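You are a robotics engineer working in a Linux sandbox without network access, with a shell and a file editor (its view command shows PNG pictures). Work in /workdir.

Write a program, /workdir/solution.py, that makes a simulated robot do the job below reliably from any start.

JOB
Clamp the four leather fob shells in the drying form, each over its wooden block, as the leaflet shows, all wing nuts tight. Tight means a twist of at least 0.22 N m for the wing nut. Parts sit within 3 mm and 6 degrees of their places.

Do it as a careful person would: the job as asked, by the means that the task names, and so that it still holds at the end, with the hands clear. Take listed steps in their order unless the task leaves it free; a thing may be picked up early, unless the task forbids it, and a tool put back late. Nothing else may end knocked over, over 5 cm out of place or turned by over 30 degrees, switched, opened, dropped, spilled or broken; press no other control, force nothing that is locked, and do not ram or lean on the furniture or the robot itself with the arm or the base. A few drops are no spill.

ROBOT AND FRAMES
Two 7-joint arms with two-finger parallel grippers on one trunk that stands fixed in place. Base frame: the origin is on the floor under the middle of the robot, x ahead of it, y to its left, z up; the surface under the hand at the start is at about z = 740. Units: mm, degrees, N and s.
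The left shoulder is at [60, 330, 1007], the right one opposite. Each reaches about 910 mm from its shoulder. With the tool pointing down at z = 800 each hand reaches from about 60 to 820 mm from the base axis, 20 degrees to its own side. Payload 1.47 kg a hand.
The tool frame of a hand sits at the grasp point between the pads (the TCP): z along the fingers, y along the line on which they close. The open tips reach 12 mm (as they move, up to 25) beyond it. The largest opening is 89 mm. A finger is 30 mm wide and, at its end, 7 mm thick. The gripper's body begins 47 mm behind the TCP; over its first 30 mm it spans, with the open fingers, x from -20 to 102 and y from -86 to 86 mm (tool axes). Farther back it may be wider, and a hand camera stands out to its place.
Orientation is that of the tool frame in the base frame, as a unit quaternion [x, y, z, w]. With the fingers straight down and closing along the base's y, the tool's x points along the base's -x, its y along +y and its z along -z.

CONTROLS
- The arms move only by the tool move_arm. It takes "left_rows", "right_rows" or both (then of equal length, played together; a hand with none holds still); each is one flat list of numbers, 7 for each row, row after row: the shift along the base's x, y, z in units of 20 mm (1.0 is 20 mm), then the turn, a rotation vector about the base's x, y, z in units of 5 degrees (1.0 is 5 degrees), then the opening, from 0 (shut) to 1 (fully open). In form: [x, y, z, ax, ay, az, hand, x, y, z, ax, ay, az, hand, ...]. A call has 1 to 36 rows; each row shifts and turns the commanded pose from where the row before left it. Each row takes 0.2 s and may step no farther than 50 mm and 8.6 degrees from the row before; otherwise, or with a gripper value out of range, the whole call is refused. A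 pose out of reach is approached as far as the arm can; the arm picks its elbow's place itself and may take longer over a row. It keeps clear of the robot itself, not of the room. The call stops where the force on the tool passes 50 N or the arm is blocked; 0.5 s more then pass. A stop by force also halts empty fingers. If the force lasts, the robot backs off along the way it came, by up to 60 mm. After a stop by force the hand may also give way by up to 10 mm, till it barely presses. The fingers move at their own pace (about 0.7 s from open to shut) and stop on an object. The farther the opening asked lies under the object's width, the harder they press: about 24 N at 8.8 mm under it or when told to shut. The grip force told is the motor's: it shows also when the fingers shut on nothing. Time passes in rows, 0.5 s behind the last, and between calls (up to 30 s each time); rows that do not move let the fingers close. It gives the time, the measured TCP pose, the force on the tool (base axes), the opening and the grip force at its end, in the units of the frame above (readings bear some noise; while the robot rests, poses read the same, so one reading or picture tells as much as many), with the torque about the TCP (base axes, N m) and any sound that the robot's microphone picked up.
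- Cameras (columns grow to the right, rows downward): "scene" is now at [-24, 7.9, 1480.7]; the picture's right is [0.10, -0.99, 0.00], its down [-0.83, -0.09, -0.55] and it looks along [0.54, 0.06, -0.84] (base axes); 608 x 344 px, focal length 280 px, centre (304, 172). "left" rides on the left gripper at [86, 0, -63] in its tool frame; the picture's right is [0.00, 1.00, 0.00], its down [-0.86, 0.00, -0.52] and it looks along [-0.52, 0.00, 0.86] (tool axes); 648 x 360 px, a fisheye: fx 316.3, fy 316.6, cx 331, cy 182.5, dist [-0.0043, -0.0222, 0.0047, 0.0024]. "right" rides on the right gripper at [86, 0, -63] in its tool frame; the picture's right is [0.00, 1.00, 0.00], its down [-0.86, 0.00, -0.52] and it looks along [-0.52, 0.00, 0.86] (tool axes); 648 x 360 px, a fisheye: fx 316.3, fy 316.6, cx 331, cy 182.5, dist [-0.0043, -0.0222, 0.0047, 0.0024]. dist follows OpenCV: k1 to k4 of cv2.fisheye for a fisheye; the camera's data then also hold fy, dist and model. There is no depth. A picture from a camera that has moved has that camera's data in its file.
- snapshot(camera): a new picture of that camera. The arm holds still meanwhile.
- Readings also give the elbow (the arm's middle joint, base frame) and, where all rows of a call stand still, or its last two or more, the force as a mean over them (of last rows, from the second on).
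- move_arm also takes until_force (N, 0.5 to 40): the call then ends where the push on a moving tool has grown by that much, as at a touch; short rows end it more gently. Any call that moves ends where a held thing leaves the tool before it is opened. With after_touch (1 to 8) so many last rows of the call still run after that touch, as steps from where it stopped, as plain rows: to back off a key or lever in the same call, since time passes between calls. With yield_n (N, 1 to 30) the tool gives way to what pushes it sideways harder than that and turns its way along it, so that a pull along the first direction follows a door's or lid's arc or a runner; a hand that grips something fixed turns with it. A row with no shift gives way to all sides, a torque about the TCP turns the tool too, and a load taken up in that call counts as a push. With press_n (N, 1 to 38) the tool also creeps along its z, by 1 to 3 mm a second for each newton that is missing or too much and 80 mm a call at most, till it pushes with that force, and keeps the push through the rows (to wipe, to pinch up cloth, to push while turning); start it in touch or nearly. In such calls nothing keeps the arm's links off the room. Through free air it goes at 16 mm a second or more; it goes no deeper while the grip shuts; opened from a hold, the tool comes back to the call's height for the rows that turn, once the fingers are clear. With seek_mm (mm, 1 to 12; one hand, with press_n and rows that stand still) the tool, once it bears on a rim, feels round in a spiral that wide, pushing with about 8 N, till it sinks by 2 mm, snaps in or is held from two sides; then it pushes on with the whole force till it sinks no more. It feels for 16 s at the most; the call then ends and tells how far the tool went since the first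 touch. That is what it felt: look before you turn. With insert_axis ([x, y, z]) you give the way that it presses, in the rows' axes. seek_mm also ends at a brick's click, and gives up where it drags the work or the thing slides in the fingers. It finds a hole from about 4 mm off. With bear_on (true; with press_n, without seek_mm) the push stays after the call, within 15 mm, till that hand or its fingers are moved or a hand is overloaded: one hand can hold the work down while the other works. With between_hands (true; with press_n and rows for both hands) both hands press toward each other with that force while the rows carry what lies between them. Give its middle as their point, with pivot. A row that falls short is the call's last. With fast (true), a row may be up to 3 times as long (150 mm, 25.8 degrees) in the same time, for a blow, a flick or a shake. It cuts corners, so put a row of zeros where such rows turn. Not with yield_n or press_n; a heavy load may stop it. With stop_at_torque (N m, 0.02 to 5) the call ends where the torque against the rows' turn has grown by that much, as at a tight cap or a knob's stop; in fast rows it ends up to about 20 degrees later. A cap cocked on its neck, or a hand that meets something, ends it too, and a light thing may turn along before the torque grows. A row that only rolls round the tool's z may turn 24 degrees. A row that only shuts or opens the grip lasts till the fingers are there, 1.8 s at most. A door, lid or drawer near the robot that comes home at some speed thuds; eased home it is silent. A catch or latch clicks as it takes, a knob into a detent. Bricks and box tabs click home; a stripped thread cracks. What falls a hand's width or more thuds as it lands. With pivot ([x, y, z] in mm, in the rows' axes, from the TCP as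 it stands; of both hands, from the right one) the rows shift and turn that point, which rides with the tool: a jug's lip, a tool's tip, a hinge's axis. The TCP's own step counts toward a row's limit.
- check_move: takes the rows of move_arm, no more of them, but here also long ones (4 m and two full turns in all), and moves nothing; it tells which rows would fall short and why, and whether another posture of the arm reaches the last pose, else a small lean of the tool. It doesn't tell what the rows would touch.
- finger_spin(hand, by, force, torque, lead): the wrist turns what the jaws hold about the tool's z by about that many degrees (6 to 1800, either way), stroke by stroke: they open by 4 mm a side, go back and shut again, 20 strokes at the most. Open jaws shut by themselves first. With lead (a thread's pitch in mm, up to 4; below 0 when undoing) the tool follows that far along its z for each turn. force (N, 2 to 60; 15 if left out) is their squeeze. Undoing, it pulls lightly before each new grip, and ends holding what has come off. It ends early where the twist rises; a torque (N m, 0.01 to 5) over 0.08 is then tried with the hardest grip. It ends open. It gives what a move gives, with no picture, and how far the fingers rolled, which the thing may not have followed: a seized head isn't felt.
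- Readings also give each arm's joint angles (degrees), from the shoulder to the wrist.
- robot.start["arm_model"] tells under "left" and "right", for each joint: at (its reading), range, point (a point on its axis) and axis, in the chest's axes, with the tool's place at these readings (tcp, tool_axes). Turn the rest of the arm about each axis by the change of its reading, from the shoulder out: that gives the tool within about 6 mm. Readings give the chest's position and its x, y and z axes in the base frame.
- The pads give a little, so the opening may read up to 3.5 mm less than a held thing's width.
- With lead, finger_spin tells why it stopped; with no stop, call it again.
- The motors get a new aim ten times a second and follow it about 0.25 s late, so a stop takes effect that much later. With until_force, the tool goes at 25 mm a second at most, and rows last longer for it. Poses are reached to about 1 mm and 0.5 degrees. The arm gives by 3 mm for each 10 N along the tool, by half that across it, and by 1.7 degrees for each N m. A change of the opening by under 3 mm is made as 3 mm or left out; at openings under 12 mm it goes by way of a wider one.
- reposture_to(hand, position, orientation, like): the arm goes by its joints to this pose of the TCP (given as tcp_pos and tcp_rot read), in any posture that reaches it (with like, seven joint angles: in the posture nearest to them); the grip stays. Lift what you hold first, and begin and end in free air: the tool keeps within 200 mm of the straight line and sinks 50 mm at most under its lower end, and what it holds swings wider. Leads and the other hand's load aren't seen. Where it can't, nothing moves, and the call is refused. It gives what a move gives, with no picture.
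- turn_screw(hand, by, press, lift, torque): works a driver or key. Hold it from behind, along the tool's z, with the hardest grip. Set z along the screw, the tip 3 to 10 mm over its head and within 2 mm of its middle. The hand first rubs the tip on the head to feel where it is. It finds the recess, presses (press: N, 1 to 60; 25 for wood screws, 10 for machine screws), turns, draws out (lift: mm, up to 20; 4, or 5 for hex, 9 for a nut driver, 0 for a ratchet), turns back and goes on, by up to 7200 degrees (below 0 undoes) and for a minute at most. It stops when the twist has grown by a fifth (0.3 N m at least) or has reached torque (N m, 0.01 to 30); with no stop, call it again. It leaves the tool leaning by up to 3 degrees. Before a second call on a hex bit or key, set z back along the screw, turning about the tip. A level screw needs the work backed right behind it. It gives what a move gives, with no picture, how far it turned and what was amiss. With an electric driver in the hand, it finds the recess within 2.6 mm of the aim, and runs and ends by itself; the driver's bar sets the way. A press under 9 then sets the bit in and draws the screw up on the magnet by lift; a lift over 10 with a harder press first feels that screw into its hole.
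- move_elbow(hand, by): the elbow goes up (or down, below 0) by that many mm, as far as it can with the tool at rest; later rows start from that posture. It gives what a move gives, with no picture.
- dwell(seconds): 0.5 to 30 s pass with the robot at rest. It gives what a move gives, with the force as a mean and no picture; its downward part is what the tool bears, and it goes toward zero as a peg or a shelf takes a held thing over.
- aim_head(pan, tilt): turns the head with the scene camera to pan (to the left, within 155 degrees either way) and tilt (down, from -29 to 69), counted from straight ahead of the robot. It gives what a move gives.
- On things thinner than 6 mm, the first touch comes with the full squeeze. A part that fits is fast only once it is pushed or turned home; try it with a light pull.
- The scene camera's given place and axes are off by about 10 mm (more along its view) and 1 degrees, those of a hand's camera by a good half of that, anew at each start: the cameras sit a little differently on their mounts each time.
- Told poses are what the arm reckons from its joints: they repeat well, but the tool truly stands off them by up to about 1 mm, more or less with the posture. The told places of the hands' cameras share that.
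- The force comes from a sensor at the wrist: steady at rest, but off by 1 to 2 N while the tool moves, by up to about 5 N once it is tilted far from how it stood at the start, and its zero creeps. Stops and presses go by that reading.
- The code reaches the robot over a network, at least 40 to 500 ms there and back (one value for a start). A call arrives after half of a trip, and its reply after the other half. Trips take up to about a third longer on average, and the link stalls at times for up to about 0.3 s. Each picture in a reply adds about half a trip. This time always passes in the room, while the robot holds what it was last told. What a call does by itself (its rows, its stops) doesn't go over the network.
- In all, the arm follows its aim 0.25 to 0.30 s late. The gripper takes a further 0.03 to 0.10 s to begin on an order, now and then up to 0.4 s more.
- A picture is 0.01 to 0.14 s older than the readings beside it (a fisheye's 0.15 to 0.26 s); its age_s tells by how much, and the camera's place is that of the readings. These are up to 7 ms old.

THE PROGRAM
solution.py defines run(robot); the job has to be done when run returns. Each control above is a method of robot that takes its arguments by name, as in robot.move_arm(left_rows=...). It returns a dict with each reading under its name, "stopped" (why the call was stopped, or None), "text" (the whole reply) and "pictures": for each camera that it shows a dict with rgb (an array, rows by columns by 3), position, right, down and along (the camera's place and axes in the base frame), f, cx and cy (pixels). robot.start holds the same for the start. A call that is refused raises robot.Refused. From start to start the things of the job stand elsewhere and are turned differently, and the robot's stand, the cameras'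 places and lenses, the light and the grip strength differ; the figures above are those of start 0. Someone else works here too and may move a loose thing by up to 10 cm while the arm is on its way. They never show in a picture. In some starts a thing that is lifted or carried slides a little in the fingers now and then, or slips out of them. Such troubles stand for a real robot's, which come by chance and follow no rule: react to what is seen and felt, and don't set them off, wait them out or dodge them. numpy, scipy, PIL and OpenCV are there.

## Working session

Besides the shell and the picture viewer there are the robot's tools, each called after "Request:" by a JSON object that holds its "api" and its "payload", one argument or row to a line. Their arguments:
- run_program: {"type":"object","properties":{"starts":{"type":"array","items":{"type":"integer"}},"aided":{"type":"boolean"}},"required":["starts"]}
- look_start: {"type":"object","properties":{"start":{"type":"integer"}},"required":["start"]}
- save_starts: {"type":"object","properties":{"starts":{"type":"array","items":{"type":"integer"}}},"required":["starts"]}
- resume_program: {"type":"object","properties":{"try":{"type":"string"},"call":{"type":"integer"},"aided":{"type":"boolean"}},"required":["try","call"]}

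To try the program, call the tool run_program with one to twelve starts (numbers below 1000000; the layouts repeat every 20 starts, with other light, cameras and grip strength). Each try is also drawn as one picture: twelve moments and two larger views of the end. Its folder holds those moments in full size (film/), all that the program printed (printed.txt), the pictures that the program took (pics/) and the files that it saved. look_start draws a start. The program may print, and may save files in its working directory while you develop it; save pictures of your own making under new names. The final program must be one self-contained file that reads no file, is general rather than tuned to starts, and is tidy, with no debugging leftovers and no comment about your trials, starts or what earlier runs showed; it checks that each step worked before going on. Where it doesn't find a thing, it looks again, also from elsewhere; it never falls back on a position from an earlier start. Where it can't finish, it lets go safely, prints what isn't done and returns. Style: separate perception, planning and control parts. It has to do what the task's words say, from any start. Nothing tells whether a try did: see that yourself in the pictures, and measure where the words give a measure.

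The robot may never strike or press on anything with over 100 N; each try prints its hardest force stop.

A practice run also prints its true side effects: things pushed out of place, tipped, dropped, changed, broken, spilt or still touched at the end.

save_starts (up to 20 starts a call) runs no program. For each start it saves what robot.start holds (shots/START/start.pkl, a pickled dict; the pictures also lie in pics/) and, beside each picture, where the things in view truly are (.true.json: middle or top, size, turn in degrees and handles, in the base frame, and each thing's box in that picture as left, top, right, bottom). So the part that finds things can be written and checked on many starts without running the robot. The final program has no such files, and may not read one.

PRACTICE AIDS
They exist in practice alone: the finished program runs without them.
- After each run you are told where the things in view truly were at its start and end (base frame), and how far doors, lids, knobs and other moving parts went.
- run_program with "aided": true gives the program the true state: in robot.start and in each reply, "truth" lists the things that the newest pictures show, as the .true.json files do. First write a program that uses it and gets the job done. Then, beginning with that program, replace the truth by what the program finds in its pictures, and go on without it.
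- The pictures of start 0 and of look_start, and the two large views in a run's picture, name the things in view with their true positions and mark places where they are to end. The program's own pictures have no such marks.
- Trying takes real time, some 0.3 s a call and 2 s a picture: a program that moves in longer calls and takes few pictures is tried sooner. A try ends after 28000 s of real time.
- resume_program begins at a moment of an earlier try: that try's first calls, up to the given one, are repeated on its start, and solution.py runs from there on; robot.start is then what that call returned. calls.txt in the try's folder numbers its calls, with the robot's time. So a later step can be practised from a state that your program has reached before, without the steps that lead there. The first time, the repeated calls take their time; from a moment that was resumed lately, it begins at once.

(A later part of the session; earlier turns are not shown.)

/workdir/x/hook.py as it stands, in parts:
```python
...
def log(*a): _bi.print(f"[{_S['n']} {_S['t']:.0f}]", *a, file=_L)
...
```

```bash
cd /workdir && cat > lg.sh <<'E'
#!/bin/bash
# lg.sh run from to [all]
awk -F'[][ ]' -v a=$2 -v b=$3 '$2>=a && $2<=b' runs/$1/log.txt | grep -v "snapshot\|\] bias\|\] miss" | { if [ -z "$4" ]; then awk '!/   \. / || /until_force|press_n/' | grep -v "SETBACK\|\] form \|== recover"; else cat; fi; } | sed -E 's/ T \[.*sw -?[0-9]+//; s/stopped in row ([0-9]+) \((left|right) hand\): the force on the tool changed.*/TOUCH/; s/ real [0-9]+//; s/ +/ /g; s/wing nut/nut/g' | cut -c1-${W:-200}
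E
chmod +x lg.sh; ./lg.sh 024_start2016 594 621; ./lg.sh 024_start2016 622 644 all;  ./lg.sh 024_start2016 645 760
```

```text
[594 1014] INJECT drop washer [609.2 162.2 791.4] tilt 5 local [-89.3 86.8 35.5]
[596 1016] PRINT Trying again, as the test let the part fall.
[600 1021] == survey [609.3 160.4 905. ]
[602 1022] spot washer [602. 151. 753.] t68 m0.88
[602 1022] spot washer [602. 160. 781.] t73 m0.74; washer [478. 185. 769.] t2 m0.67
[602 1022] == examine washer [108. -45.]
[602 1022] grasp right [599.8 150.9 792.5] tw -42 ln 25 cr 0.0 DRAG [ 31.8 -31.8 0. ]
[608 1035] identify washer c[601.6 151.3 753.1] yaw -90.5 tilt 68.3 q0.96 d0.80 v0.78 -> washer c[601.5 150.7 748.9] yaw -93.8 tilt 70.4 q0.82 d0.72 v1.00 
[608 1035] grasp right [600.1 150.1 788.4] tw -42 ln 25 cr 1.7 DRAG [ 31.8 -31.8 0. ]
[608 1035] == drag
[610 1042] . move_arm r 8 {'until_force': 2} [599.2 151.3 788. ] tw -41.6 ln 25.0 gap 0.0 F [0.4, 1.0, 0.2] TOUCH
[611 1046] . move_arm r 19 {'press_n': 4} [630.5 118.9 767.3] tw -38.0 ln 25.1 gap 0.0 F [-0.2, 1.9, 2.1] 
[612 1048] == examine washer [108. -45.]
[612 1048] grasp right [631.8 118.8 766.5] tw -38 ln 25 cr 1.7 w 24.1/40 cost 76.6 det 1
[616 1052] identify washer c[633.4 118.9 748.9] yaw -93.8 tilt 70.4 q0.82 d0.72 v1.00 -> washer c[622.6 146.5 739.4] yaw 26.3 tilt 0.8 q0.86 d0.94 v1.00 
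[616 1052] grasp right [621.3 146.4 765. ] tw -44 ln 24 cr 7.4 w 24.2/40 cost 23.1 det 0
[616 1052] == take
[618 1057] . move_arm r 5 {'until_force': 5} [622.1 147.1 767.3] tw -43.7 ln 24.5 gap 40.3 F [-0.8, 0.7, 3.3] 
[620 1060] == insert washer [108. -45.]
[621 1062] PRINT Trying again, as the washer slipped out of the fingers.
[622 1063] . move_arm r 1 [485.7 4.2 842.3] tw -65.6 ln 25.3 gap 10.8 F [0.6, 1.1, 0.5] 
[623 1065] . move_arm r 5 [485.4 4.3 886.8] tw -65.6 ln 25.2 gap 10.8 F [0.4, 1.1, 0.2] 
[624 1066] . move_arm r 3 [525.6 74.4 924.6] tw -68.4 ln 15.0 gap 88.7 F [0.5, 1.2, 0.6] 
[625 1066] form True [-0. -1.4 -1.8 0.5] [519.1 75.6 754.8] yaw -91.6 tilt 0.0 q0.94 v0.92
[625 1066] == survey [484.2 4.4 886.4]
[626 1068] . move_arm r 6 [484. 7.5 906.9] tw -98.7 ln 18.4 gap 88.7 F [0.6, 1.1, 0.6] 
[627 1068] spot washer [ 328. -196. 749.] t7 m0.80; washer [ 341. -186. 755.] t61 m0.60
[627 1068] spot washer [537. 68. 766.] t9 m0.93; washer [560. -33. 771.] t33 m0.83; washer [541. 54. 779.] t68 m0.59
[627 1068] == examine washer [108. -45.]
[627 1068] grasp right [537.1 71. 787.7] tw -53 ln 9 cr 232.0 w 24.2/40 cost 233.0 det 0
[628 1073] . move_arm r 8 [513.1 -3.1 832.5] tw -48.6 ln 0.4 gap 88.7 F [0.6, 1.0, 0.5] 
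[630 1075] . move_arm r 3 [529.1 69.9 831.9] tw -53.2 ln 0.4 gap 88.7 F [0.5, 1.0, 0.7] 
[631 1075] form True [0.5 0.2 0.3 0. ] [519.6 75.8 755.1] yaw -91.6 tilt 0.0 q0.90 v0.87
[631 1075] identify washer c[536.7 67.8 766.4] yaw 17.1 tilt 8.6 q0.94 d0.99 v1.00 -> washer c[536.7 65.6 770.2] yaw 17.6 tilt 9.1 q0.83 d0.78 v1.00 
[631 1075] grasp right [538.2 57. 798.5] tw -9 ln 0 cr 0.5 DRAG [27.7 16. 0. ]
[631 1075] == drag
[632 1083] . move_arm r 11 [539.3 56.5 806.9] tw -8.8 ln 0.3 gap 0.0 F [0.6, 0.9, 0.6] 
[633 1085] . move_arm r 6 {'until_force': 2} [539.7 56.8 798.8] tw -8.8 ln 0.2 gap 0.0 F [0.4, 1.1, 0.6] TOUCH
[634 1088] . move_arm r 14 {'press_n': 4} [566.2 72.9 795.8] tw -8.5 ln 0.4 gap 0.0 F [-1.3, -0.3, 4.4] 
[635 1090] . move_arm r 4 [566.5 72.8 824.8] tw -8.4 ln 0.2 gap 0.0 F [0.7, 0.9, 0.4] 
[635 1090] == examine washer [108. -45.]
[635 1090] grasp right [564.4 84.2 795.7] tw 68 ln 16 cr 0.5 w 24.1/40 cost 16.1 det 0
[636 1093] . move_arm r 13 [496.6 51.7 836. ] tw 66.3 ln 0.4 gap 88.7 F [0.5, 1.0, 0.4] 
[637 1094] . move_elbo r 0 {'hand': 'right', 'by': 150} [497. 51.8 836.1] tw 66.7 ln 0.2 gap 88.7 F [0.5, 1.1, 0.4] 
[639 1096] . move_arm r 3 [567.5 72.7 835.1] tw 69.0 ln 0.0 gap 88.7 F [0.6, 0.9, 0.7] 
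[640 1096] form True [ 2. 0.8 -0.4 -0.2] [521.5 76.6 754.8] yaw -91.8 tilt 0.0 q0.90 v0.69
[640 1096] identify washer c[564.5 81.6 770.2] yaw 17.6 tilt 9.1 q0.83 d0.78 v1.00 -> washer c[546.2 73.7 769. ] yaw 23.9 tilt 0.9 q0.72 d0.57 v1.00 
[640 1096] grasp right [545.9 75.2 798.8] tw 65 ln 25 cr 1.3 DRAG [32. 0. 0.]
[640 1096] == drag
[641 1104] . move_arm r 9 [546.6 71.4 809.7] tw 65.5 ln 25.0 gap 0.0 F [1.9, 1.1, 0.8] stopped in row 9 (right hand): the force on the tool passed its limit at 50 N (the readings are from after the
[642 1106] . move_elbo r 0 {'hand': 'right', 'by': 150} [546.8 71.2 809.6] tw 65.7 ln 24.9 gap 0.0 F [1.0, 0.8, 0.7] 
[642 1106] SETBACK in follow the right arm was stopped in row 9 (right hand): the force on the tool passed its limit at 50 N (the readings are from after the stop); the commanded pose is now the measu
[642 1106] PRINT Trying again, as the right arm was stopped in row 9 (right hand): the force on the tool passed its limit at 50 N (the readings are from after the stop); the commanded pose is now the 
[642 1106] == recover washer [108. -45.]
[643 1107] . move_arm r 1 [548.3 71. 811.8] tw 65.6 ln 25.0 gap 10.4 F [3.3, 1.0, 3.4] 
[644 1109] . move_arm r 5 [545.6 72. 854.8] tw 65.5 ln 25.0 gap 10.8 F [0.9, 1.0, 0.7] 
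[646 1110] == survey [544.9 72.1 854.6]
[651 1120] spot 
[651 1120] spot washer [562. -34. 768.] t2 m0.86; washer [545. 74. 769.] t7 m0.78
[651 1120] == examine washer [108. -45.]
[651 1120] grasp left [541.9 67.1 796.9] tw -76 ln 0 cr 0.5 DRAG [32. 0. 0.]
[655 1126] identify washer c[544.6 74. 769.2] yaw 21.2 tilt 6.6 q0.97 d0.53 v1.00 -> washer c[543.7 72.1 771.9] yaw 3.7 tilt 1.3 q0.69 d0.76 v1.00 
[655 1126] grasp left [543.7 72.1 798.5] tw -77 ln 0 cr 9.0 DRAG [32. 0. 0.]
[655 1126] == drag
[657 1136] . move_arm l 6 {'until_force': 2} [544.1 72. 797. ] tw -76.9 ln 0.1 gap 0.0 F [0.2, -0.3, 0.7] TOUCH
[658 1139] . move_arm l 14 {'press_n': 4} [576.3 71.5 792.5] tw -78.4 ln 0.0 gap 0.0 F [-0.8, -0.6, 2.1] 
[659 1141] == examine washer [108. -45.]
[659 1141] grasp left [576.2 71.9 793.4] tw -90 ln 1 cr 9.0 w 24.2/40 cost 9.2 det 0
[663 1144] identify washer c[575.7 72.1 771.9] yaw 3.7 tilt 1.3 q0.69 d0.76 v1.00 -> washer c[545.6 71.6 771.9] yaw 18.9 tilt 2.4 q0.74 d0.91 v1.00 
[663 1144] grasp left [545.6 71.3 798.8] tw -92 ln 0 cr 1.0 DRAG [43.5 11.6 0. ]
[663 1144] == drag
[665 1153] . move_arm l 6 {'until_force': 2} [546.5 71.6 796.8] tw -92.0 ln 0.0 gap 0.0 F [0.2, -0.4, 0.9] TOUCH
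[666 1158] . move_arm l 18 {'press_n': 4} [589.6 82.4 792.5] tw -95.0 ln 0.1 gap 0.0 F [-2.6, -0.4, 5.2] 
[667 1159] == examine washer [108. -45.]
[667 1159] grasp left [589.3 84.2 793.5] tw -16 ln 2 cr 1.0 w 24.2/40 cost 2.0 det 0
[671 1164] identify washer c[589.1 83.3 771.9] yaw 18.9 tilt 2.4 q0.74 d0.91 v1.00 -> None 
[671 1164] == survey [589.1 83.3 771.9]
[674 1172] spot 
[674 1172] spot washer [552. 74. 768.] t4 m0.59; washer [555. 87. 781.] t66 m0.51
[674 1172] == examine washer [108. -45.]
[674 1172] grasp right [ 332.1 -192. 769.8] tw -28 ln 5 cr 10.0 w 24.2/40 cost 16.0 det 0
[680 1181] identify washer c[ 330.1 -192.2 748.3] yaw -1.1 tilt 5.3 q0.98 d0.72 v1.00 -> washer c[ 332.8 -191.2 755.7] yaw -83.7 tilt 0.9 q0.78 d0.80 v1.00 
[680 1181] grasp right [ 332.4 -191.1 777.3] tw -21 ln 1 cr 0.0 w 24.1/40 cost 7.5 det 0
[680 1181] == take
[682 1187] . move_arm r 5 {'until_force': 5} [ 334.1 -192.2 777.1] tw -20.5 ln 0.7 gap 40.0 F [0.7, 1.2, 0.7] 
[684 1190] == insert washer [108. -45.]
[686 1192] held [-0.1 0.9 0.4 0.2 -0.5 0.1] q0.97 d0.48 v0.77 [462.4 -36.5 806.5] 
[686 1192] has_washer False washer c[473.9 -30.7 769.9] yaw -61.6 tilt 0.0 q0.02 d0.80 v0.52
[686 1192] stud [-0.7 -0.1 0. ] q0.73 v1.00
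[688 1196] . move_arm r 8 {'until_force': 2.5} [473.8 -30. 793.2] tw -7.7 ln 0.7 gap 23.6 F [0.9, 1.5, 0.8] TOUCH
[689 1196] held [ 0.1 -0.1 -0. -0.1 0.7 0.3] q0.86 d0.23 v0.76 [473. -30.5 771.3] 
[689 1196] lower True [ 0.2 0.6 1.2 0.5 -0.8 -0.4]
[692 1199] home True washer [ 0.1 -1.3 -0.9 0.5 0.4 -0.1] m0.74 
[692 1199] == install washer [-108. 45.]
[692 1199] == examine washer [-108. 45.]
[692 1199] grasp left [550.7 71.4 793.3] tw 63 ln 28 cr 224.1 w 24.2/40 cost 242.9 det 0
[698 1210] identify washer c[552. 74. 767.8] yaw 4.7 tilt 3.9 q0.97 d0.02 v1.00 -> washer c[553.5 75.2 771.8] yaw 108.7 tilt 4.7 q0.75 d0.32 v1.00 
[698 1210] grasp left [557.6 78.6 799.2] tw 57 ln 0 cr 1.6 DRAG [19.3 -5.2 0. ]
[698 1210] == drag
[700 1220] . move_arm l 6 {'until_force': 2} [558.7 78.2 796.7] tw 56.7 ln 0.0 gap 0.0 F [0.2, -0.4, 0.4] TOUCH
[701 1222] . move_arm l 10 {'press_n': 4} [578.3 73.5 796.6] tw 56.2 ln 0.2 gap 0.0 F [-1.7, 0.1, 4.1] 
[702 1224] == survey [521.6 75.8 756.5]
[704 1226] spot 
[704 1226] spot washer [553. 74. 769.] t1 m0.84
[704 1226] == examine washer [-108. 45.]
[704 1226] grasp left [553.2 73.7 796. ] tw -33 ln 0 cr 10.0 DRAG [-14.1 14.1 0. ]
[709 1236] identify washer c[553.2 73.7 769.4] yaw 2.4 tilt 0.6 q0.93 d0.78 v1.00 -> washer c[553.7 73.6 771.8] yaw 0.9 tilt 2.3 q0.93 d0.81 v1.00 
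[709 1236] grasp left [553.7 73.7 798.7] tw 27 ln 0 cr 11.2 DRAG [20. 0. 0.]
[709 1236] == drag
[711 1244] . move_arm l 6 {'until_force': 2} [554.7 72.8 796.8] tw 27.7 ln 0.1 gap 0.0 F [0.2, -0.2, 0.2] TOUCH
[712 1246] . move_arm l 10 {'press_n': 4} [574.7 73. 796.8] tw 26.9 ln 0.2 gap 0.0 F [-1.6, -0.3, 3.2] 
[713 1248] == examine washer [-108. 45.]
[713 1248] grasp left [573.9 74.5 793.4] tw -33 ln 2 cr 11.2 w 24.2/40 cost 12.1 det 0
[717 1250] identify washer c[573.7 73.6 771.8] yaw 0.9 tilt 2.3 q0.93 d0.81 v1.00 -> washer c[560.3 74.7 770.1] yaw 1.8 tilt 0.1 q0.94 d0.66 v1.00 
[717 1250] grasp left [558.4 78. 799.5] tw -33 ln 20 cr 3.9 DRAG [27.7 16. 0. ]
[717 1250] == drag
[719 1260] . move_arm l 6 {'until_force': 2} [559.6 76.4 800.2] tw -33.0 ln 20.1 gap 0.0 F [0.6, -0.2, 0.4] TOUCH
[720 1264] . move_arm l 14 {'press_n': 4} [588.2 92.3 796.3] tw -35.7 ln 20.1 gap 0.0 F [0.0, -0.5, 2.1] 
[721 1265] == examine washer [-108. 45.]
[721 1265] grasp left [588.1 90.7 791.7] tw -4 ln 0 cr 3.9 w 24.2/40 cost 4.4 det 0
[726 1272] identify washer c[588.1 90.7 770.1] yaw 1.8 tilt 0.1 q0.94 d0.66 v1.00 -> washer c[563.9 76.7 771.1] yaw 1.9 tilt 1.4 q0.91 d0.59 v1.00 
[726 1272] grasp left [563.9 76.7 797.8] tw 72 ln 0 cr 1.9 DRAG [ 17.3 -10. 0. ]
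[726 1272] == drag
[728 1282] . move_arm l 6 {'until_force': 2} [564.6 76.3 796.7] tw 71.9 ln 0.2 gap 0.0 F [0.3, -0.2, 0.3] TOUCH
[729 1284] . move_arm l 10 {'press_n': 4} [582.6 66.3 795.8] tw 72.0 ln 0.2 gap 0.0 F [0.1, -0.7, 1.8] 
[730 1286] == examine washer [-108. 45.]
[730 1286] grasp left [580. 65.4 796.6] tw 89 ln 26 cr 1.9 w 24.2/40 cost 17.0 det 0
[734 1290] identify washer c[581.3 66.7 771.1] yaw 1.9 tilt 1.4 q0.91 d0.59 v1.00 -> washer c[564.5 75.4 769.9] yaw 14.1 tilt 2.5 q0.80 d0.59 v1.00 
[734 1290] grasp left [562.7 72.5 799.8] tw 87 ln 20 cr 2.1 DRAG [19.3 -5.2 0. ]
[734 1290] == drag
[736 1300] . move_arm l 6 {'until_force': 2} [565.1 73.6 800.3] tw 87.0 ln 19.8 gap 0.0 F [-0.3, -0.1, 0.3] TOUCH
[737 1302] . move_arm l 10 {'press_n': 4} [583.9 68.4 798.3] tw 86.6 ln 19.9 gap 0.0 F [0.1, 0.0, 0.2] 
[738 1304] == examine washer [-108. 45.]
[738 1304] grasp left [583.3 67.4 794.8] tw 101 ln 16 cr 2.1 w 24.2/40 cost 16.2 det 0
[742 1308] identify washer c[583.9 70.2 769.9] yaw 14.1 tilt 2.5 q0.80 d0.59 v1.00 -> washer c[564.6 76.2 772.1] yaw 30.4 tilt 3.3 q0.95 d0.62 v1.00 
[742 1308] grasp left [565.2 77.9 799.2] tw 102 ln 0 cr 9.4 DRAG [19.3 -5.2 0. ]
[742 1308] == drag
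[744 1317] . move_arm l 6 {'until_force': 2} [565.9 78.1 796.8] tw 101.4 ln 0.3 gap 0.0 F [-0.2, -0.4, 0.4] TOUCH
[745 1320] . move_arm l 10 {'press_n': 4} [585.2 73.7 795.2] tw 101.1 ln 0.3 gap 0.0 F [-0.5, -0.2, 0.3] 
[746 1321] == examine washer [-108. 45.]
[746 1321] grasp left [583.5 69.9 793.6] tw 87 ln 3 cr 9.4 w 24.2/40 cost 9.8 det 0
[750 1324] identify washer c[583.9 71. 772.1] yaw 30.4 tilt 3.3 q0.95 d0.62 v1.00 -> None 
[750 1324] == survey [583.9 71. 772.1]
[753 1334] spot 
[753 1334] spot washer [562. -34. 768.] t1 m0.86; washer [565. 76. 770.] t5 m0.79
[753 1334] == examine washer [-108. 45.]
[753 1334] grasp left [564.8 70.6 797.5] tw -63 ln 0 cr 10.6 DRAG [19.3 5.2 0. ]
[757 1341] identify washer c[565.2 76. 770.2] yaw 20.9 tilt 4.7 q0.97 d0.53 v1.00 -> washer c[565.8 74.9 772.4] yaw 21.5 tilt 2.3 q0.81 d0.81 v1.00 
[757 1341] grasp left [565.8 75. 799.3] tw 12 ln 0 cr 8.4 DRAG [17.3 10. 0. ]
[757 1341] == drag
[759 1350] . move_arm l 6 {'until_force': 2} [566.6 74.4 796.7] tw 11.6 ln 0.1 gap 0.0 F [-0.1, -0.1, -0.1] TOUCH
[760 1353] . move_arm l 10 {'press_n': 4} [584.3 84.5 796.8] tw 10.0 ln 0.1 gap 0.0 F [-2.1, -0.2, 3.8] 
```

```bash
cd /workdir && ./lg.sh 024_start2007 569 921 | grep -v "until_force\|press_n\|held" | cut -c1-170 | head -150
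```

```text
[569 1142] INJECT drop square shell [636.8 307.1 842.4] tilt 111 local [-262.7 20.7 87.1]
[571 1145] PRINT Trying again, as the test let the part fall.
[573 1147] == survey [632.8 274.3 921.8]
[575 1150] spot square shell [442. 427. 752.] t1 m0.92; square shell [662. 259. 750.] t179 m0.87
[575 1150] == examine square shell [45. 34.]
[575 1150] grasp left [672.9 260.2 783.9] tw 142 ln 0 cr 2.7 DRAG [22.5 39. 0. ]
[579 1155] identify square shell c[661.9 258.6 750.1] yaw 8.2 tilt 178.6 q0.97 d0.75 v0.87 -> square shell c[661.7 257.8 749.4] yaw 7.6 tilt 179.6 q0.88 d0.56 v1.00 
[579 1155] grasp left [661.7 257.7 782.5] tw 142 ln 0 cr 2.2 DRAG [22.5 39. 0. ]
[579 1155] == drag
[582 1164] == examine square shell [45. 34.]
[582 1164] grasp left [661.7 257.7 782.5] tw 127 ln 0 cr 2.2 DRAG [22.5 39. 0. ]
[586 1168] identify square shell c[661.7 257.8 749.4] yaw 7.6 tilt 179.6 q0.88 d0.56 v1.00 -> square shell c[661.6 258.4 749.7] yaw 7.8 tilt 179.0 q0.89 d0.58 v1.00 
[586 1168] grasp left [661.7 258.2 783.2] tw 127 ln 0 cr 1.9 DRAG [22.5 39. 0. ]
[586 1168] == drag
[589 1176] == examine square shell [45. 34.]
[589 1176] grasp left [663.6 254.9 786.1] tw 127 ln 20 cr 1.9 DRAG [22.5 39. 0. ]
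[593 1180] identify square shell c[661.6 258.4 749.7] yaw 7.8 tilt 179.0 q0.89 d0.58 v1.00 -> square shell c[661.8 258. 749.1] yaw 7.3 tilt 179.3 q0.76 d0.51 v1.00 
[593 1180] grasp left [663.8 254.7 785.5] tw 127 ln 20 cr 2.1 DRAG [22.5 39. 0. ]
[593 1180] == drag
[596 1189] == examine square shell [45. 34.]
[596 1189] grasp left [442.3 424.5 771.5] tw 76 ln 0 cr 0.0 w 39.0/55 cost 4.4 det 0
[600 1194] identify square shell c[442.4 424.5 751.9] yaw 90.2 tilt 0.2 q0.99 d0.89 v0.59 -> square shell c[443.4 426.1 753.7] yaw 90.2 tilt 0.6 q0.70 d0.38 v1.00 
[600 1194] grasp left [443.2 426.2 773.3] tw 76 ln 1 cr 0.0 w 39.0/55 cost 3.8 det 0
[600 1194] == take
[604 1203] == insert square shell [45. 34.]
[611 1213] lower True [ 1.2 -1.2 2. -0.6 -0.3 -0.1]
[614 1217] home True square shell [ 1. 0.8 -0.1 -0.2 0.2 0. ] m0.72 
[614 1217] == install oval shell [-44. 34.]
[614 1217] == examine oval shell [-44. 34.]
[614 1217] grasp left [345.5 580.5 768.2] tw -41 ln 0 cr 0.0 w 40.8/57 cost 10.5 det 0
[619 1225] identify oval shell c[354.6 580.6 748.7] yaw 0.4 tilt 0.0 q1.00 d1.00 v1.00 -> oval shell c[384.8 580.6 748.7] yaw 0.4 tilt 1.0 q0.96 d0.54 v1.00 
[619 1225] grasp left [375.6 580.9 768.1] tw -38 ln 1 cr 0.9 w 40.8/57 cost 8.4 det 0
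[619 1225] == take
[623 1235] == insert oval shell [-44. 34.]
[632 1247] lower True [ 1.3 -0.7 0.8 -0.3 0.1 0.5]
[635 1251] home True oval shell [ 0.2 1.2 0.5 -0.3 0.5 0.7] m0.79 
[635 1251] == install square shell [-45. -34.]
[635 1251] == examine square shell [-45. -34.]
[635 1251] grasp left [661.9 258.1 782.5] tw 157 ln 0 cr 2.1 DRAG [22.5 39. 0. ]
[639 1255] identify square shell c[661.8 258. 749.1] yaw 7.3 tilt 179.3 q0.76 d0.51 v1.00 -> square shell c[662. 253.8 749. ] yaw 7.8 tilt 179.4 q0.89 d0.58 v1.00 
[639 1255] INJECT no flip
[639 1255] == examine square shell [-45. -34.]
[639 1255] grasp left [662. 253.7 782.3] tw 157 ln 0 cr 2.6 DRAG [22.5 39. 0. ]
[643 1262] identify square shell c[662. 253.8 749. ] yaw 7.8 tilt 179.4 q0.89 d0.58 v1.00 -> square shell c[661.9 254.3 750.1] yaw 6.6 tilt 178.2 q0.80 d0.50 v1.00 
[643 1262] grasp left [644. 262. 784.2] tw 97 ln 0 cr 2.1 DRAG [-14.1 -14.1 0. ]
[643 1262] == drag
[647 1273] == examine square shell [-45. -34.]
[647 1273] grasp left [647.9 240.2 757.8] tw 105 ln 1 cr 2.1 w 78.2/89 cost 192.7 det 3
[651 1277] identify square shell c[647.7 240.1 750.1] yaw 6.6 tilt 178.2 q0.80 d0.50 v1.00 -> square shell c[653.4 239.2 749.5] yaw 8.3 tilt 179.1 q0.90 d0.60 v1.00 
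[651 1277] grasp left [653.4 239.1 782.9] tw 69 ln 0 cr 0.0 DRAG [ -8.3 -30.9 0. ]
[651 1277] == drag
[654 1286] == examine square shell [-45. -34.]
[654 1286] grasp left [653.4 239.1 782.9] tw 84 ln 0 cr 0.0 DRAG [ -8.3 -30.9 0. ]
[658 1289] identify square shell c[653.4 239.2 749.5] yaw 8.3 tilt 179.1 q0.90 d0.60 v1.00 -> square shell c[653.2 239.2 749.3] yaw 8.0 tilt 179.0 q0.94 d0.62 v1.00 
[658 1289] grasp left [653.2 239.1 782.7] tw 84 ln 0 cr 0.0 DRAG [ -8.3 -30.9 0. ]
[658 1289] == drag
[661 1298] == examine square shell [-45. -34.]
[661 1298] grasp left [653.2 239.1 782.7] tw 99 ln 0 cr 0.0 DRAG [ -8.3 -30.9 0. ]
[665 1301] identify square shell c[653.2 239.2 749.3] yaw 8.0 tilt 179.0 q0.94 d0.62 v1.00 -> square shell c[653.4 239.2 749.4] yaw 8.4 tilt 179.2 q0.89 d0.58 v1.00 
[665 1301] grasp left [653.4 239.1 782.8] tw 99 ln 0 cr 0.0 DRAG [ -8.3 -30.9 0. ]
[665 1301] == drag
[668 1310] == examine square shell [-45. -34.]
[668 1310] grasp left [653.4 239.1 782.8] tw -111 ln 0 cr 0.0 DRAG [ -8.3 -30.9 0. ]
[675 1321] identify square shell c[653.4 239.2 749.4] yaw 8.4 tilt 179.2 q0.89 d0.58 v1.00 -> square shell c[653.2 239.5 749.8] yaw 8.6 tilt 178.6 q0.88 d0.60 v1.00 
[675 1321] grasp left [642.2 232.1 783.7] tw -95 ln 0 cr 0.0 DRAG [ -8.3 -30.9 0. ]
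[675 1321] == drag
[679 1333] == examine square shell [-45. -34.]
[679 1333] grasp left [643.5 219.6 762.9] tw 109 ln 30 cr 0.0 w 78.2/89 cost 90.9 det 1
[685 1343] identify square shell c[644.9 208.6 749.8] yaw 8.6 tilt 178.6 q0.88 d0.60 v1.00 -> square shell c[647.2 228.7 749.5] yaw 3.5 tilt 179.5 q0.90 d0.55 v1.00 
[685 1343] grasp left [647.2 228.7 782.7] tw 115 ln 0 cr 0.0 DRAG [-16. -27.7 0. ]
[685 1343] == drag
[688 1351] == examine square shell [-45. -34.]
[688 1351] grasp left [647.2 228.7 782.7] tw 130 ln 0 cr 0.0 DRAG [-16. -27.7 0. ]
[692 1355] identify square shell c[647.2 228.7 749.5] yaw 3.5 tilt 179.5 q0.90 d0.55 v1.00 -> square shell c[647. 228.9 749.7] yaw 3.4 tilt 179.2 q0.89 d0.55 v1.00 
[692 1355] grasp left [647. 228.8 783.1] tw 130 ln 0 cr 0.0 DRAG [-16. -27.7 0. ]
[692 1355] == drag
[695 1363] == examine square shell [-45. -34.]
[695 1363] grasp left [647. 228.8 783.1] tw -50 ln 0 cr 0.0 DRAG [-16. -27.7 0. ]
[700 1372] identify square shell c[647. 228.9 749.7] yaw 3.4 tilt 179.2 q0.89 d0.55 v1.00 -> square shell c[647. 228.8 750.1] yaw 3.6 tilt 177.9 q0.91 d0.58 v1.00 
[700 1372] grasp left [647.1 211.9 784.2] tw -49 ln 0 cr 0.0 DRAG [-19.3 5.2 0. ]
[700 1372] == drag
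[704 1382] == examine square shell [-45. -34.]
[704 1382] grasp left [627.7 234. 757.6] tw 103 ln 0 cr 0.0 w 78.2/89 cost 185.0 det 3
[709 1390] identify square shell c[627.6 234. 750.1] yaw 3.6 tilt 177.9 q0.91 d0.58 v1.00 -> square shell c[631.2 233.5 749.6] yaw 3.5 tilt 179.5 q0.92 d0.63 v1.00 
[709 1390] grasp left [631.2 233.5 757.4] tw 103 ln 0 cr 1.8 w 78.2/89 cost 185.1 det 3
[709 1390] == take
[713 1399] == put_down square shell [-45. -34.]
[718 1411] == examine square shell [-45. -34.]
[718 1411] grasp left [722.4 396.5 766.4] tw -129 ln 30 cr 0.0 w 59.2/75 cost 85.8 det 1
[723 1417] identify square shell c[732. 411.1 748.7] yaw -123.3 tilt 180.0 q1.00 d1.00 v1.00 -> square shell c[731.2 411.4 749.5] yaw -123.2 tilt 179.2 q0.94 d0.65 v1.00 
[723 1417] grasp left [721.7 396.7 767. ] tw -129 ln 30 cr 1.9 w 59.2/75 cost 86.9 det 1
[723 1417] == take
[727 1426] == put_down square shell [-45. -34.]
[732 1436] == examine square shell [-45. -34.]
[732 1436] grasp left [725.6 402.2 762. ] tw -129 ln 30 cr 0.0 w 78.2/89 cost 87.1 det 1
[736 1440] identify square shell c[731.7 411.5 748.7] yaw -32.8 tilt 180.0 q1.00 d1.00 v1.00 -> square shell c[732.1 412. 749.1] yaw -32.5 tilt 178.6 q0.81 d0.50 v1.00 
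[736 1440] grasp left [726.3 402.5 762.2] tw -129 ln 30 cr 2.1 w 78.2/89 cost 88.4 det 1
[736 1440] == take
[740 1450] == put_down square shell [-45. -34.]
[745 1460] == examine square shell [-45. -34.]
[745 1460] grasp left [722.6 397.1 766.4] tw -129 ln 30 cr 0.3 w 59.2/75 cost 83.9 det 1
[749 1464] identify square shell c[732.1 411.8 748.7] yaw 57.0 tilt 180.0 q1.00 d1.00 v1.00 -> square shell c[739.6 406.9 749.1] yaw 56.6 tilt 179.5 q0.95 d0.62 v1.00 
[749 1464] grasp left [739.6 406.9 762. ] tw 50 ln 0 cr 0.0 w 59.2/75 cost 184.2 det 3
[749 1464] == take
[754 1476] == put_down square shell [-45. -34.]
[758 1484] == examine square shell [-45. -34.]
[758 1484] grasp left [728.4 393.8 766.4] tw -139 ln 30 cr 0.0 w 59.2/75 cost 88.4 det 1
[763 1491] identify square shell c[740.5 406.5 748.7] yaw 46.3 tilt 180.0 q1.00 d1.00 v1.00 -> square shell c[739.7 405.5 750.2] yaw 46.5 tilt 178.7 q0.91 d0.68 v1.00 
[763 1491] grasp left [727.6 392.9 767.5] tw -139 ln 30 cr 1.7 w 59.2/75 cost 88.4 det 1
[763 1491] == take
[767 1500] == put_down square shell [-45. -34.]
[773 1515] == examine square shell [-45. -34.]
[773 1515] grasp left [727.3 392.9 766.4] tw -139 ln 30 cr 2.0 w 59.2/71 cost 90.5 det 1
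[778 1522] identify square shell c[739.4 405.6 748.7] yaw -133.8 tilt 180.0 q1.00 d1.00 v1.00 -> square shell c[740.5 406.8 749.1] yaw 46.4 tilt 179.7 q0.75 d0.70 v1.00 
[778 1522] grasp left [728.4 394.1 766.8] tw -139 ln 30 cr 0.2 w 59.2/75 cost 87.0 det 1
[778 1522] == take
[782 1531] == put_down square shell [-45. -34.]
[788 1546] == examine square shell [-45. -34.]
[788 1546] grasp left [729.3 393.9 766.4] tw -139 ln 30 cr 0.3 w 59.2/75 cost 88.6 det 1
[793 1553] identify square shell c[741.3 406.6 748.7] yaw -133.5 tilt 180.0 q1.00 d1.00 v1.00 -> square shell c[742.8 408.4 749.2] yaw -133.6 tilt 179.4 q0.94 d0.66 v1.00
[793 1553] grasp left [730.7 395.7 766.7] tw -139 ln 30 cr 2.1 w 59.2/75 cost 88.5 det 1
[793 1553] == take
[797 1562] == put_down square shell [-45. -34.]
[803 1577] == examine square shell [-45. -34.]
[803 1577] grasp left [730.9 396.5 766.4] tw -139 ln 30 cr 2.4 w 59.2/75 cost 90.5 det 1
[808 1586] identify square shell c[742.9 409.3 748.7] yaw 46.8 tilt 180.0 q1.00 d1.00 v1.00 -> square shell c[742.8 409.4 748.8] yaw 46.8 tilt 179.3 q0.90 d0.57 v1.00 
[808 1586] grasp left [731. 396.5 766.4] tw -139 ln 30 cr 0.0 w 59.2/75 cost 85.6 det 1
[808 1586] == take
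[812 1596] == put_down square shell [-45. -34.]
[818 1610] == examine square shell [-45. -34.]
[818 1610] grasp left [731. 396.9 766.4] tw -139 ln 30 cr 0.0 w 59.2/75 cost 88.2 det 1
[823 1618] identify square shell c[743. 409.6 748.7] yaw -133.4 tilt 180.0 q1.00 d1.00 v1.00 -> square shell c[743. 409.8 749.3] yaw -133.4 tilt 179.3 q0.85 d0.63 v1.00 
[823 1618] grasp left [731.1 397. 766.8] tw -139 ln 30 cr 0.0 w 59.2/75 cost 85.8 det 1
[823 1618] == take
[827 1627] == put_down square shell [-45. -34.]
[833 1641] == examine square shell [-45. -34.]
[833 1641] grasp left [731.3 397.9 766.4] tw -139 ln 30 cr 0.0 w 59.2/75 cost 88.2 det 1
[838 1649] identify square shell c[743.3 410.7 748.7] yaw 46.8 tilt 180.0 q1.00 d1.00 v1.00 -> square shell c[745.7 412.6 749.2] yaw 47.0 tilt 179.2 q0.83 d0.65 v1.00 
[838 1649] grasp left [733.9 399.7 766.7] tw -139 ln 30 cr 0.0 w 59.2/75 cost 83.3 det 1
[838 1649] == take
[842 1659] == put_down square shell [-45. -34.]
[845 1667] PRINT Trying again, as the square shell slipped out of the fingers.
[847 1670] == survey [749.6 417.8 857.8]
[849 1672] spot square shell [761. 409. 750.] t178 m0.89
[849 1672] == examine square shell [-45. -34.]
[849 1672] grasp left [761.3 409.7 762.8] tw -1 ln 1 cr 0.0 w 59.2/75 cost 193.1 det 3
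[853 1677] identify square shell c[761.3 409.4 750. ] yaw 5.1 tilt 178.5 q0.97 d0.80 v1.00 -> square shell c[761.5 409.4 750.5] yaw 5.6 tilt 178.6 q0.90 d0.70 v1.00 
[853 1677] grasp left [761.5 409.1 763.3] tw -1 ln 1 cr 0.0 w 59.2/75 cost 192.5 det 3
[853 1677] == take
[857 1685] == put_down square shell [-45. -34.]
```

```bash
cd /workdir && ls && wc -l src/*.py && cat mk.sh && ls x && ls runs 2>/dev/null | tail -30
```

```text
__pycache__
build.py
core_dev.py
dev.py
e1.py
e2.py
e3.py
explore_lib.py
kin_test.py
lg.sh
lib.py
mk.sh
mont.py
par0.pkl
pics
runs
shots
solution.py
src
src_old
src_v1
src_v2
src_v3
src_v4
src_v5
src_v6
src_v7
src_v8
start0
t1.py
t10.py
t11.py
t12.py
t13.py
t14.py
t15.py
t16.py
t17.py
t18.py
t19.py
t2.py
t20.py
t21.py
t22.py
t23.py
t24.py
t25.py
t3.py
t30.py
t31.py
t32.py
t33.py
t34.py
t35.py
t4.py
t40.py
t5.py
t50.py
t51.py
t52.py
t53.py
t54.py
t55.py
t56.py
t57.py
t58.py
t59.py
t6.py
t60.py
t61.py
t62.pk
t62.py
t63.py
t64.py
t65.py
t66.py
t67.py
t68.py
t7.py
t70.py
t71.py
t72.py
t8.py
t9.py
v
x
   106 src/a_geometry.py
   269 src/b_shapes.py
   542 src/c_perception.py
   524 src/d_planning.py
   143 src/e_control.py
   691 src/f_job.py
  2275 total
#!/bin/bash
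# ./mk.sh            -> final program;  ./mk.sh x/hook.py ... -> with development parts
cd /workdir; cat src/[a-f]_*.py "$@" > solution.py; python3 -m py_compile solution.py && wc -l solution.py
curve.py
drops.py
e4.py
e5.py
e6.py
e7.py
e8.py
e9.py
elbow.py
hook.py
proto.py
stop_frame.py
trials.py
022_start130
022_start134
022_start135
022_start138
022_start142
022_start149
023_start1001
023_start1002
023_start1008
023_start1011
023_start1014
023_start1023
023_start1036
023_start1047
023_start126
023_start127
023_start128
023_start140
024_start2000
024_start2001
024_start2002
024_start2003
024_start2004
024_start2005
024_start2006
024_start2007
024_start2008
024_start2009
024_start2011
024_start2016
```

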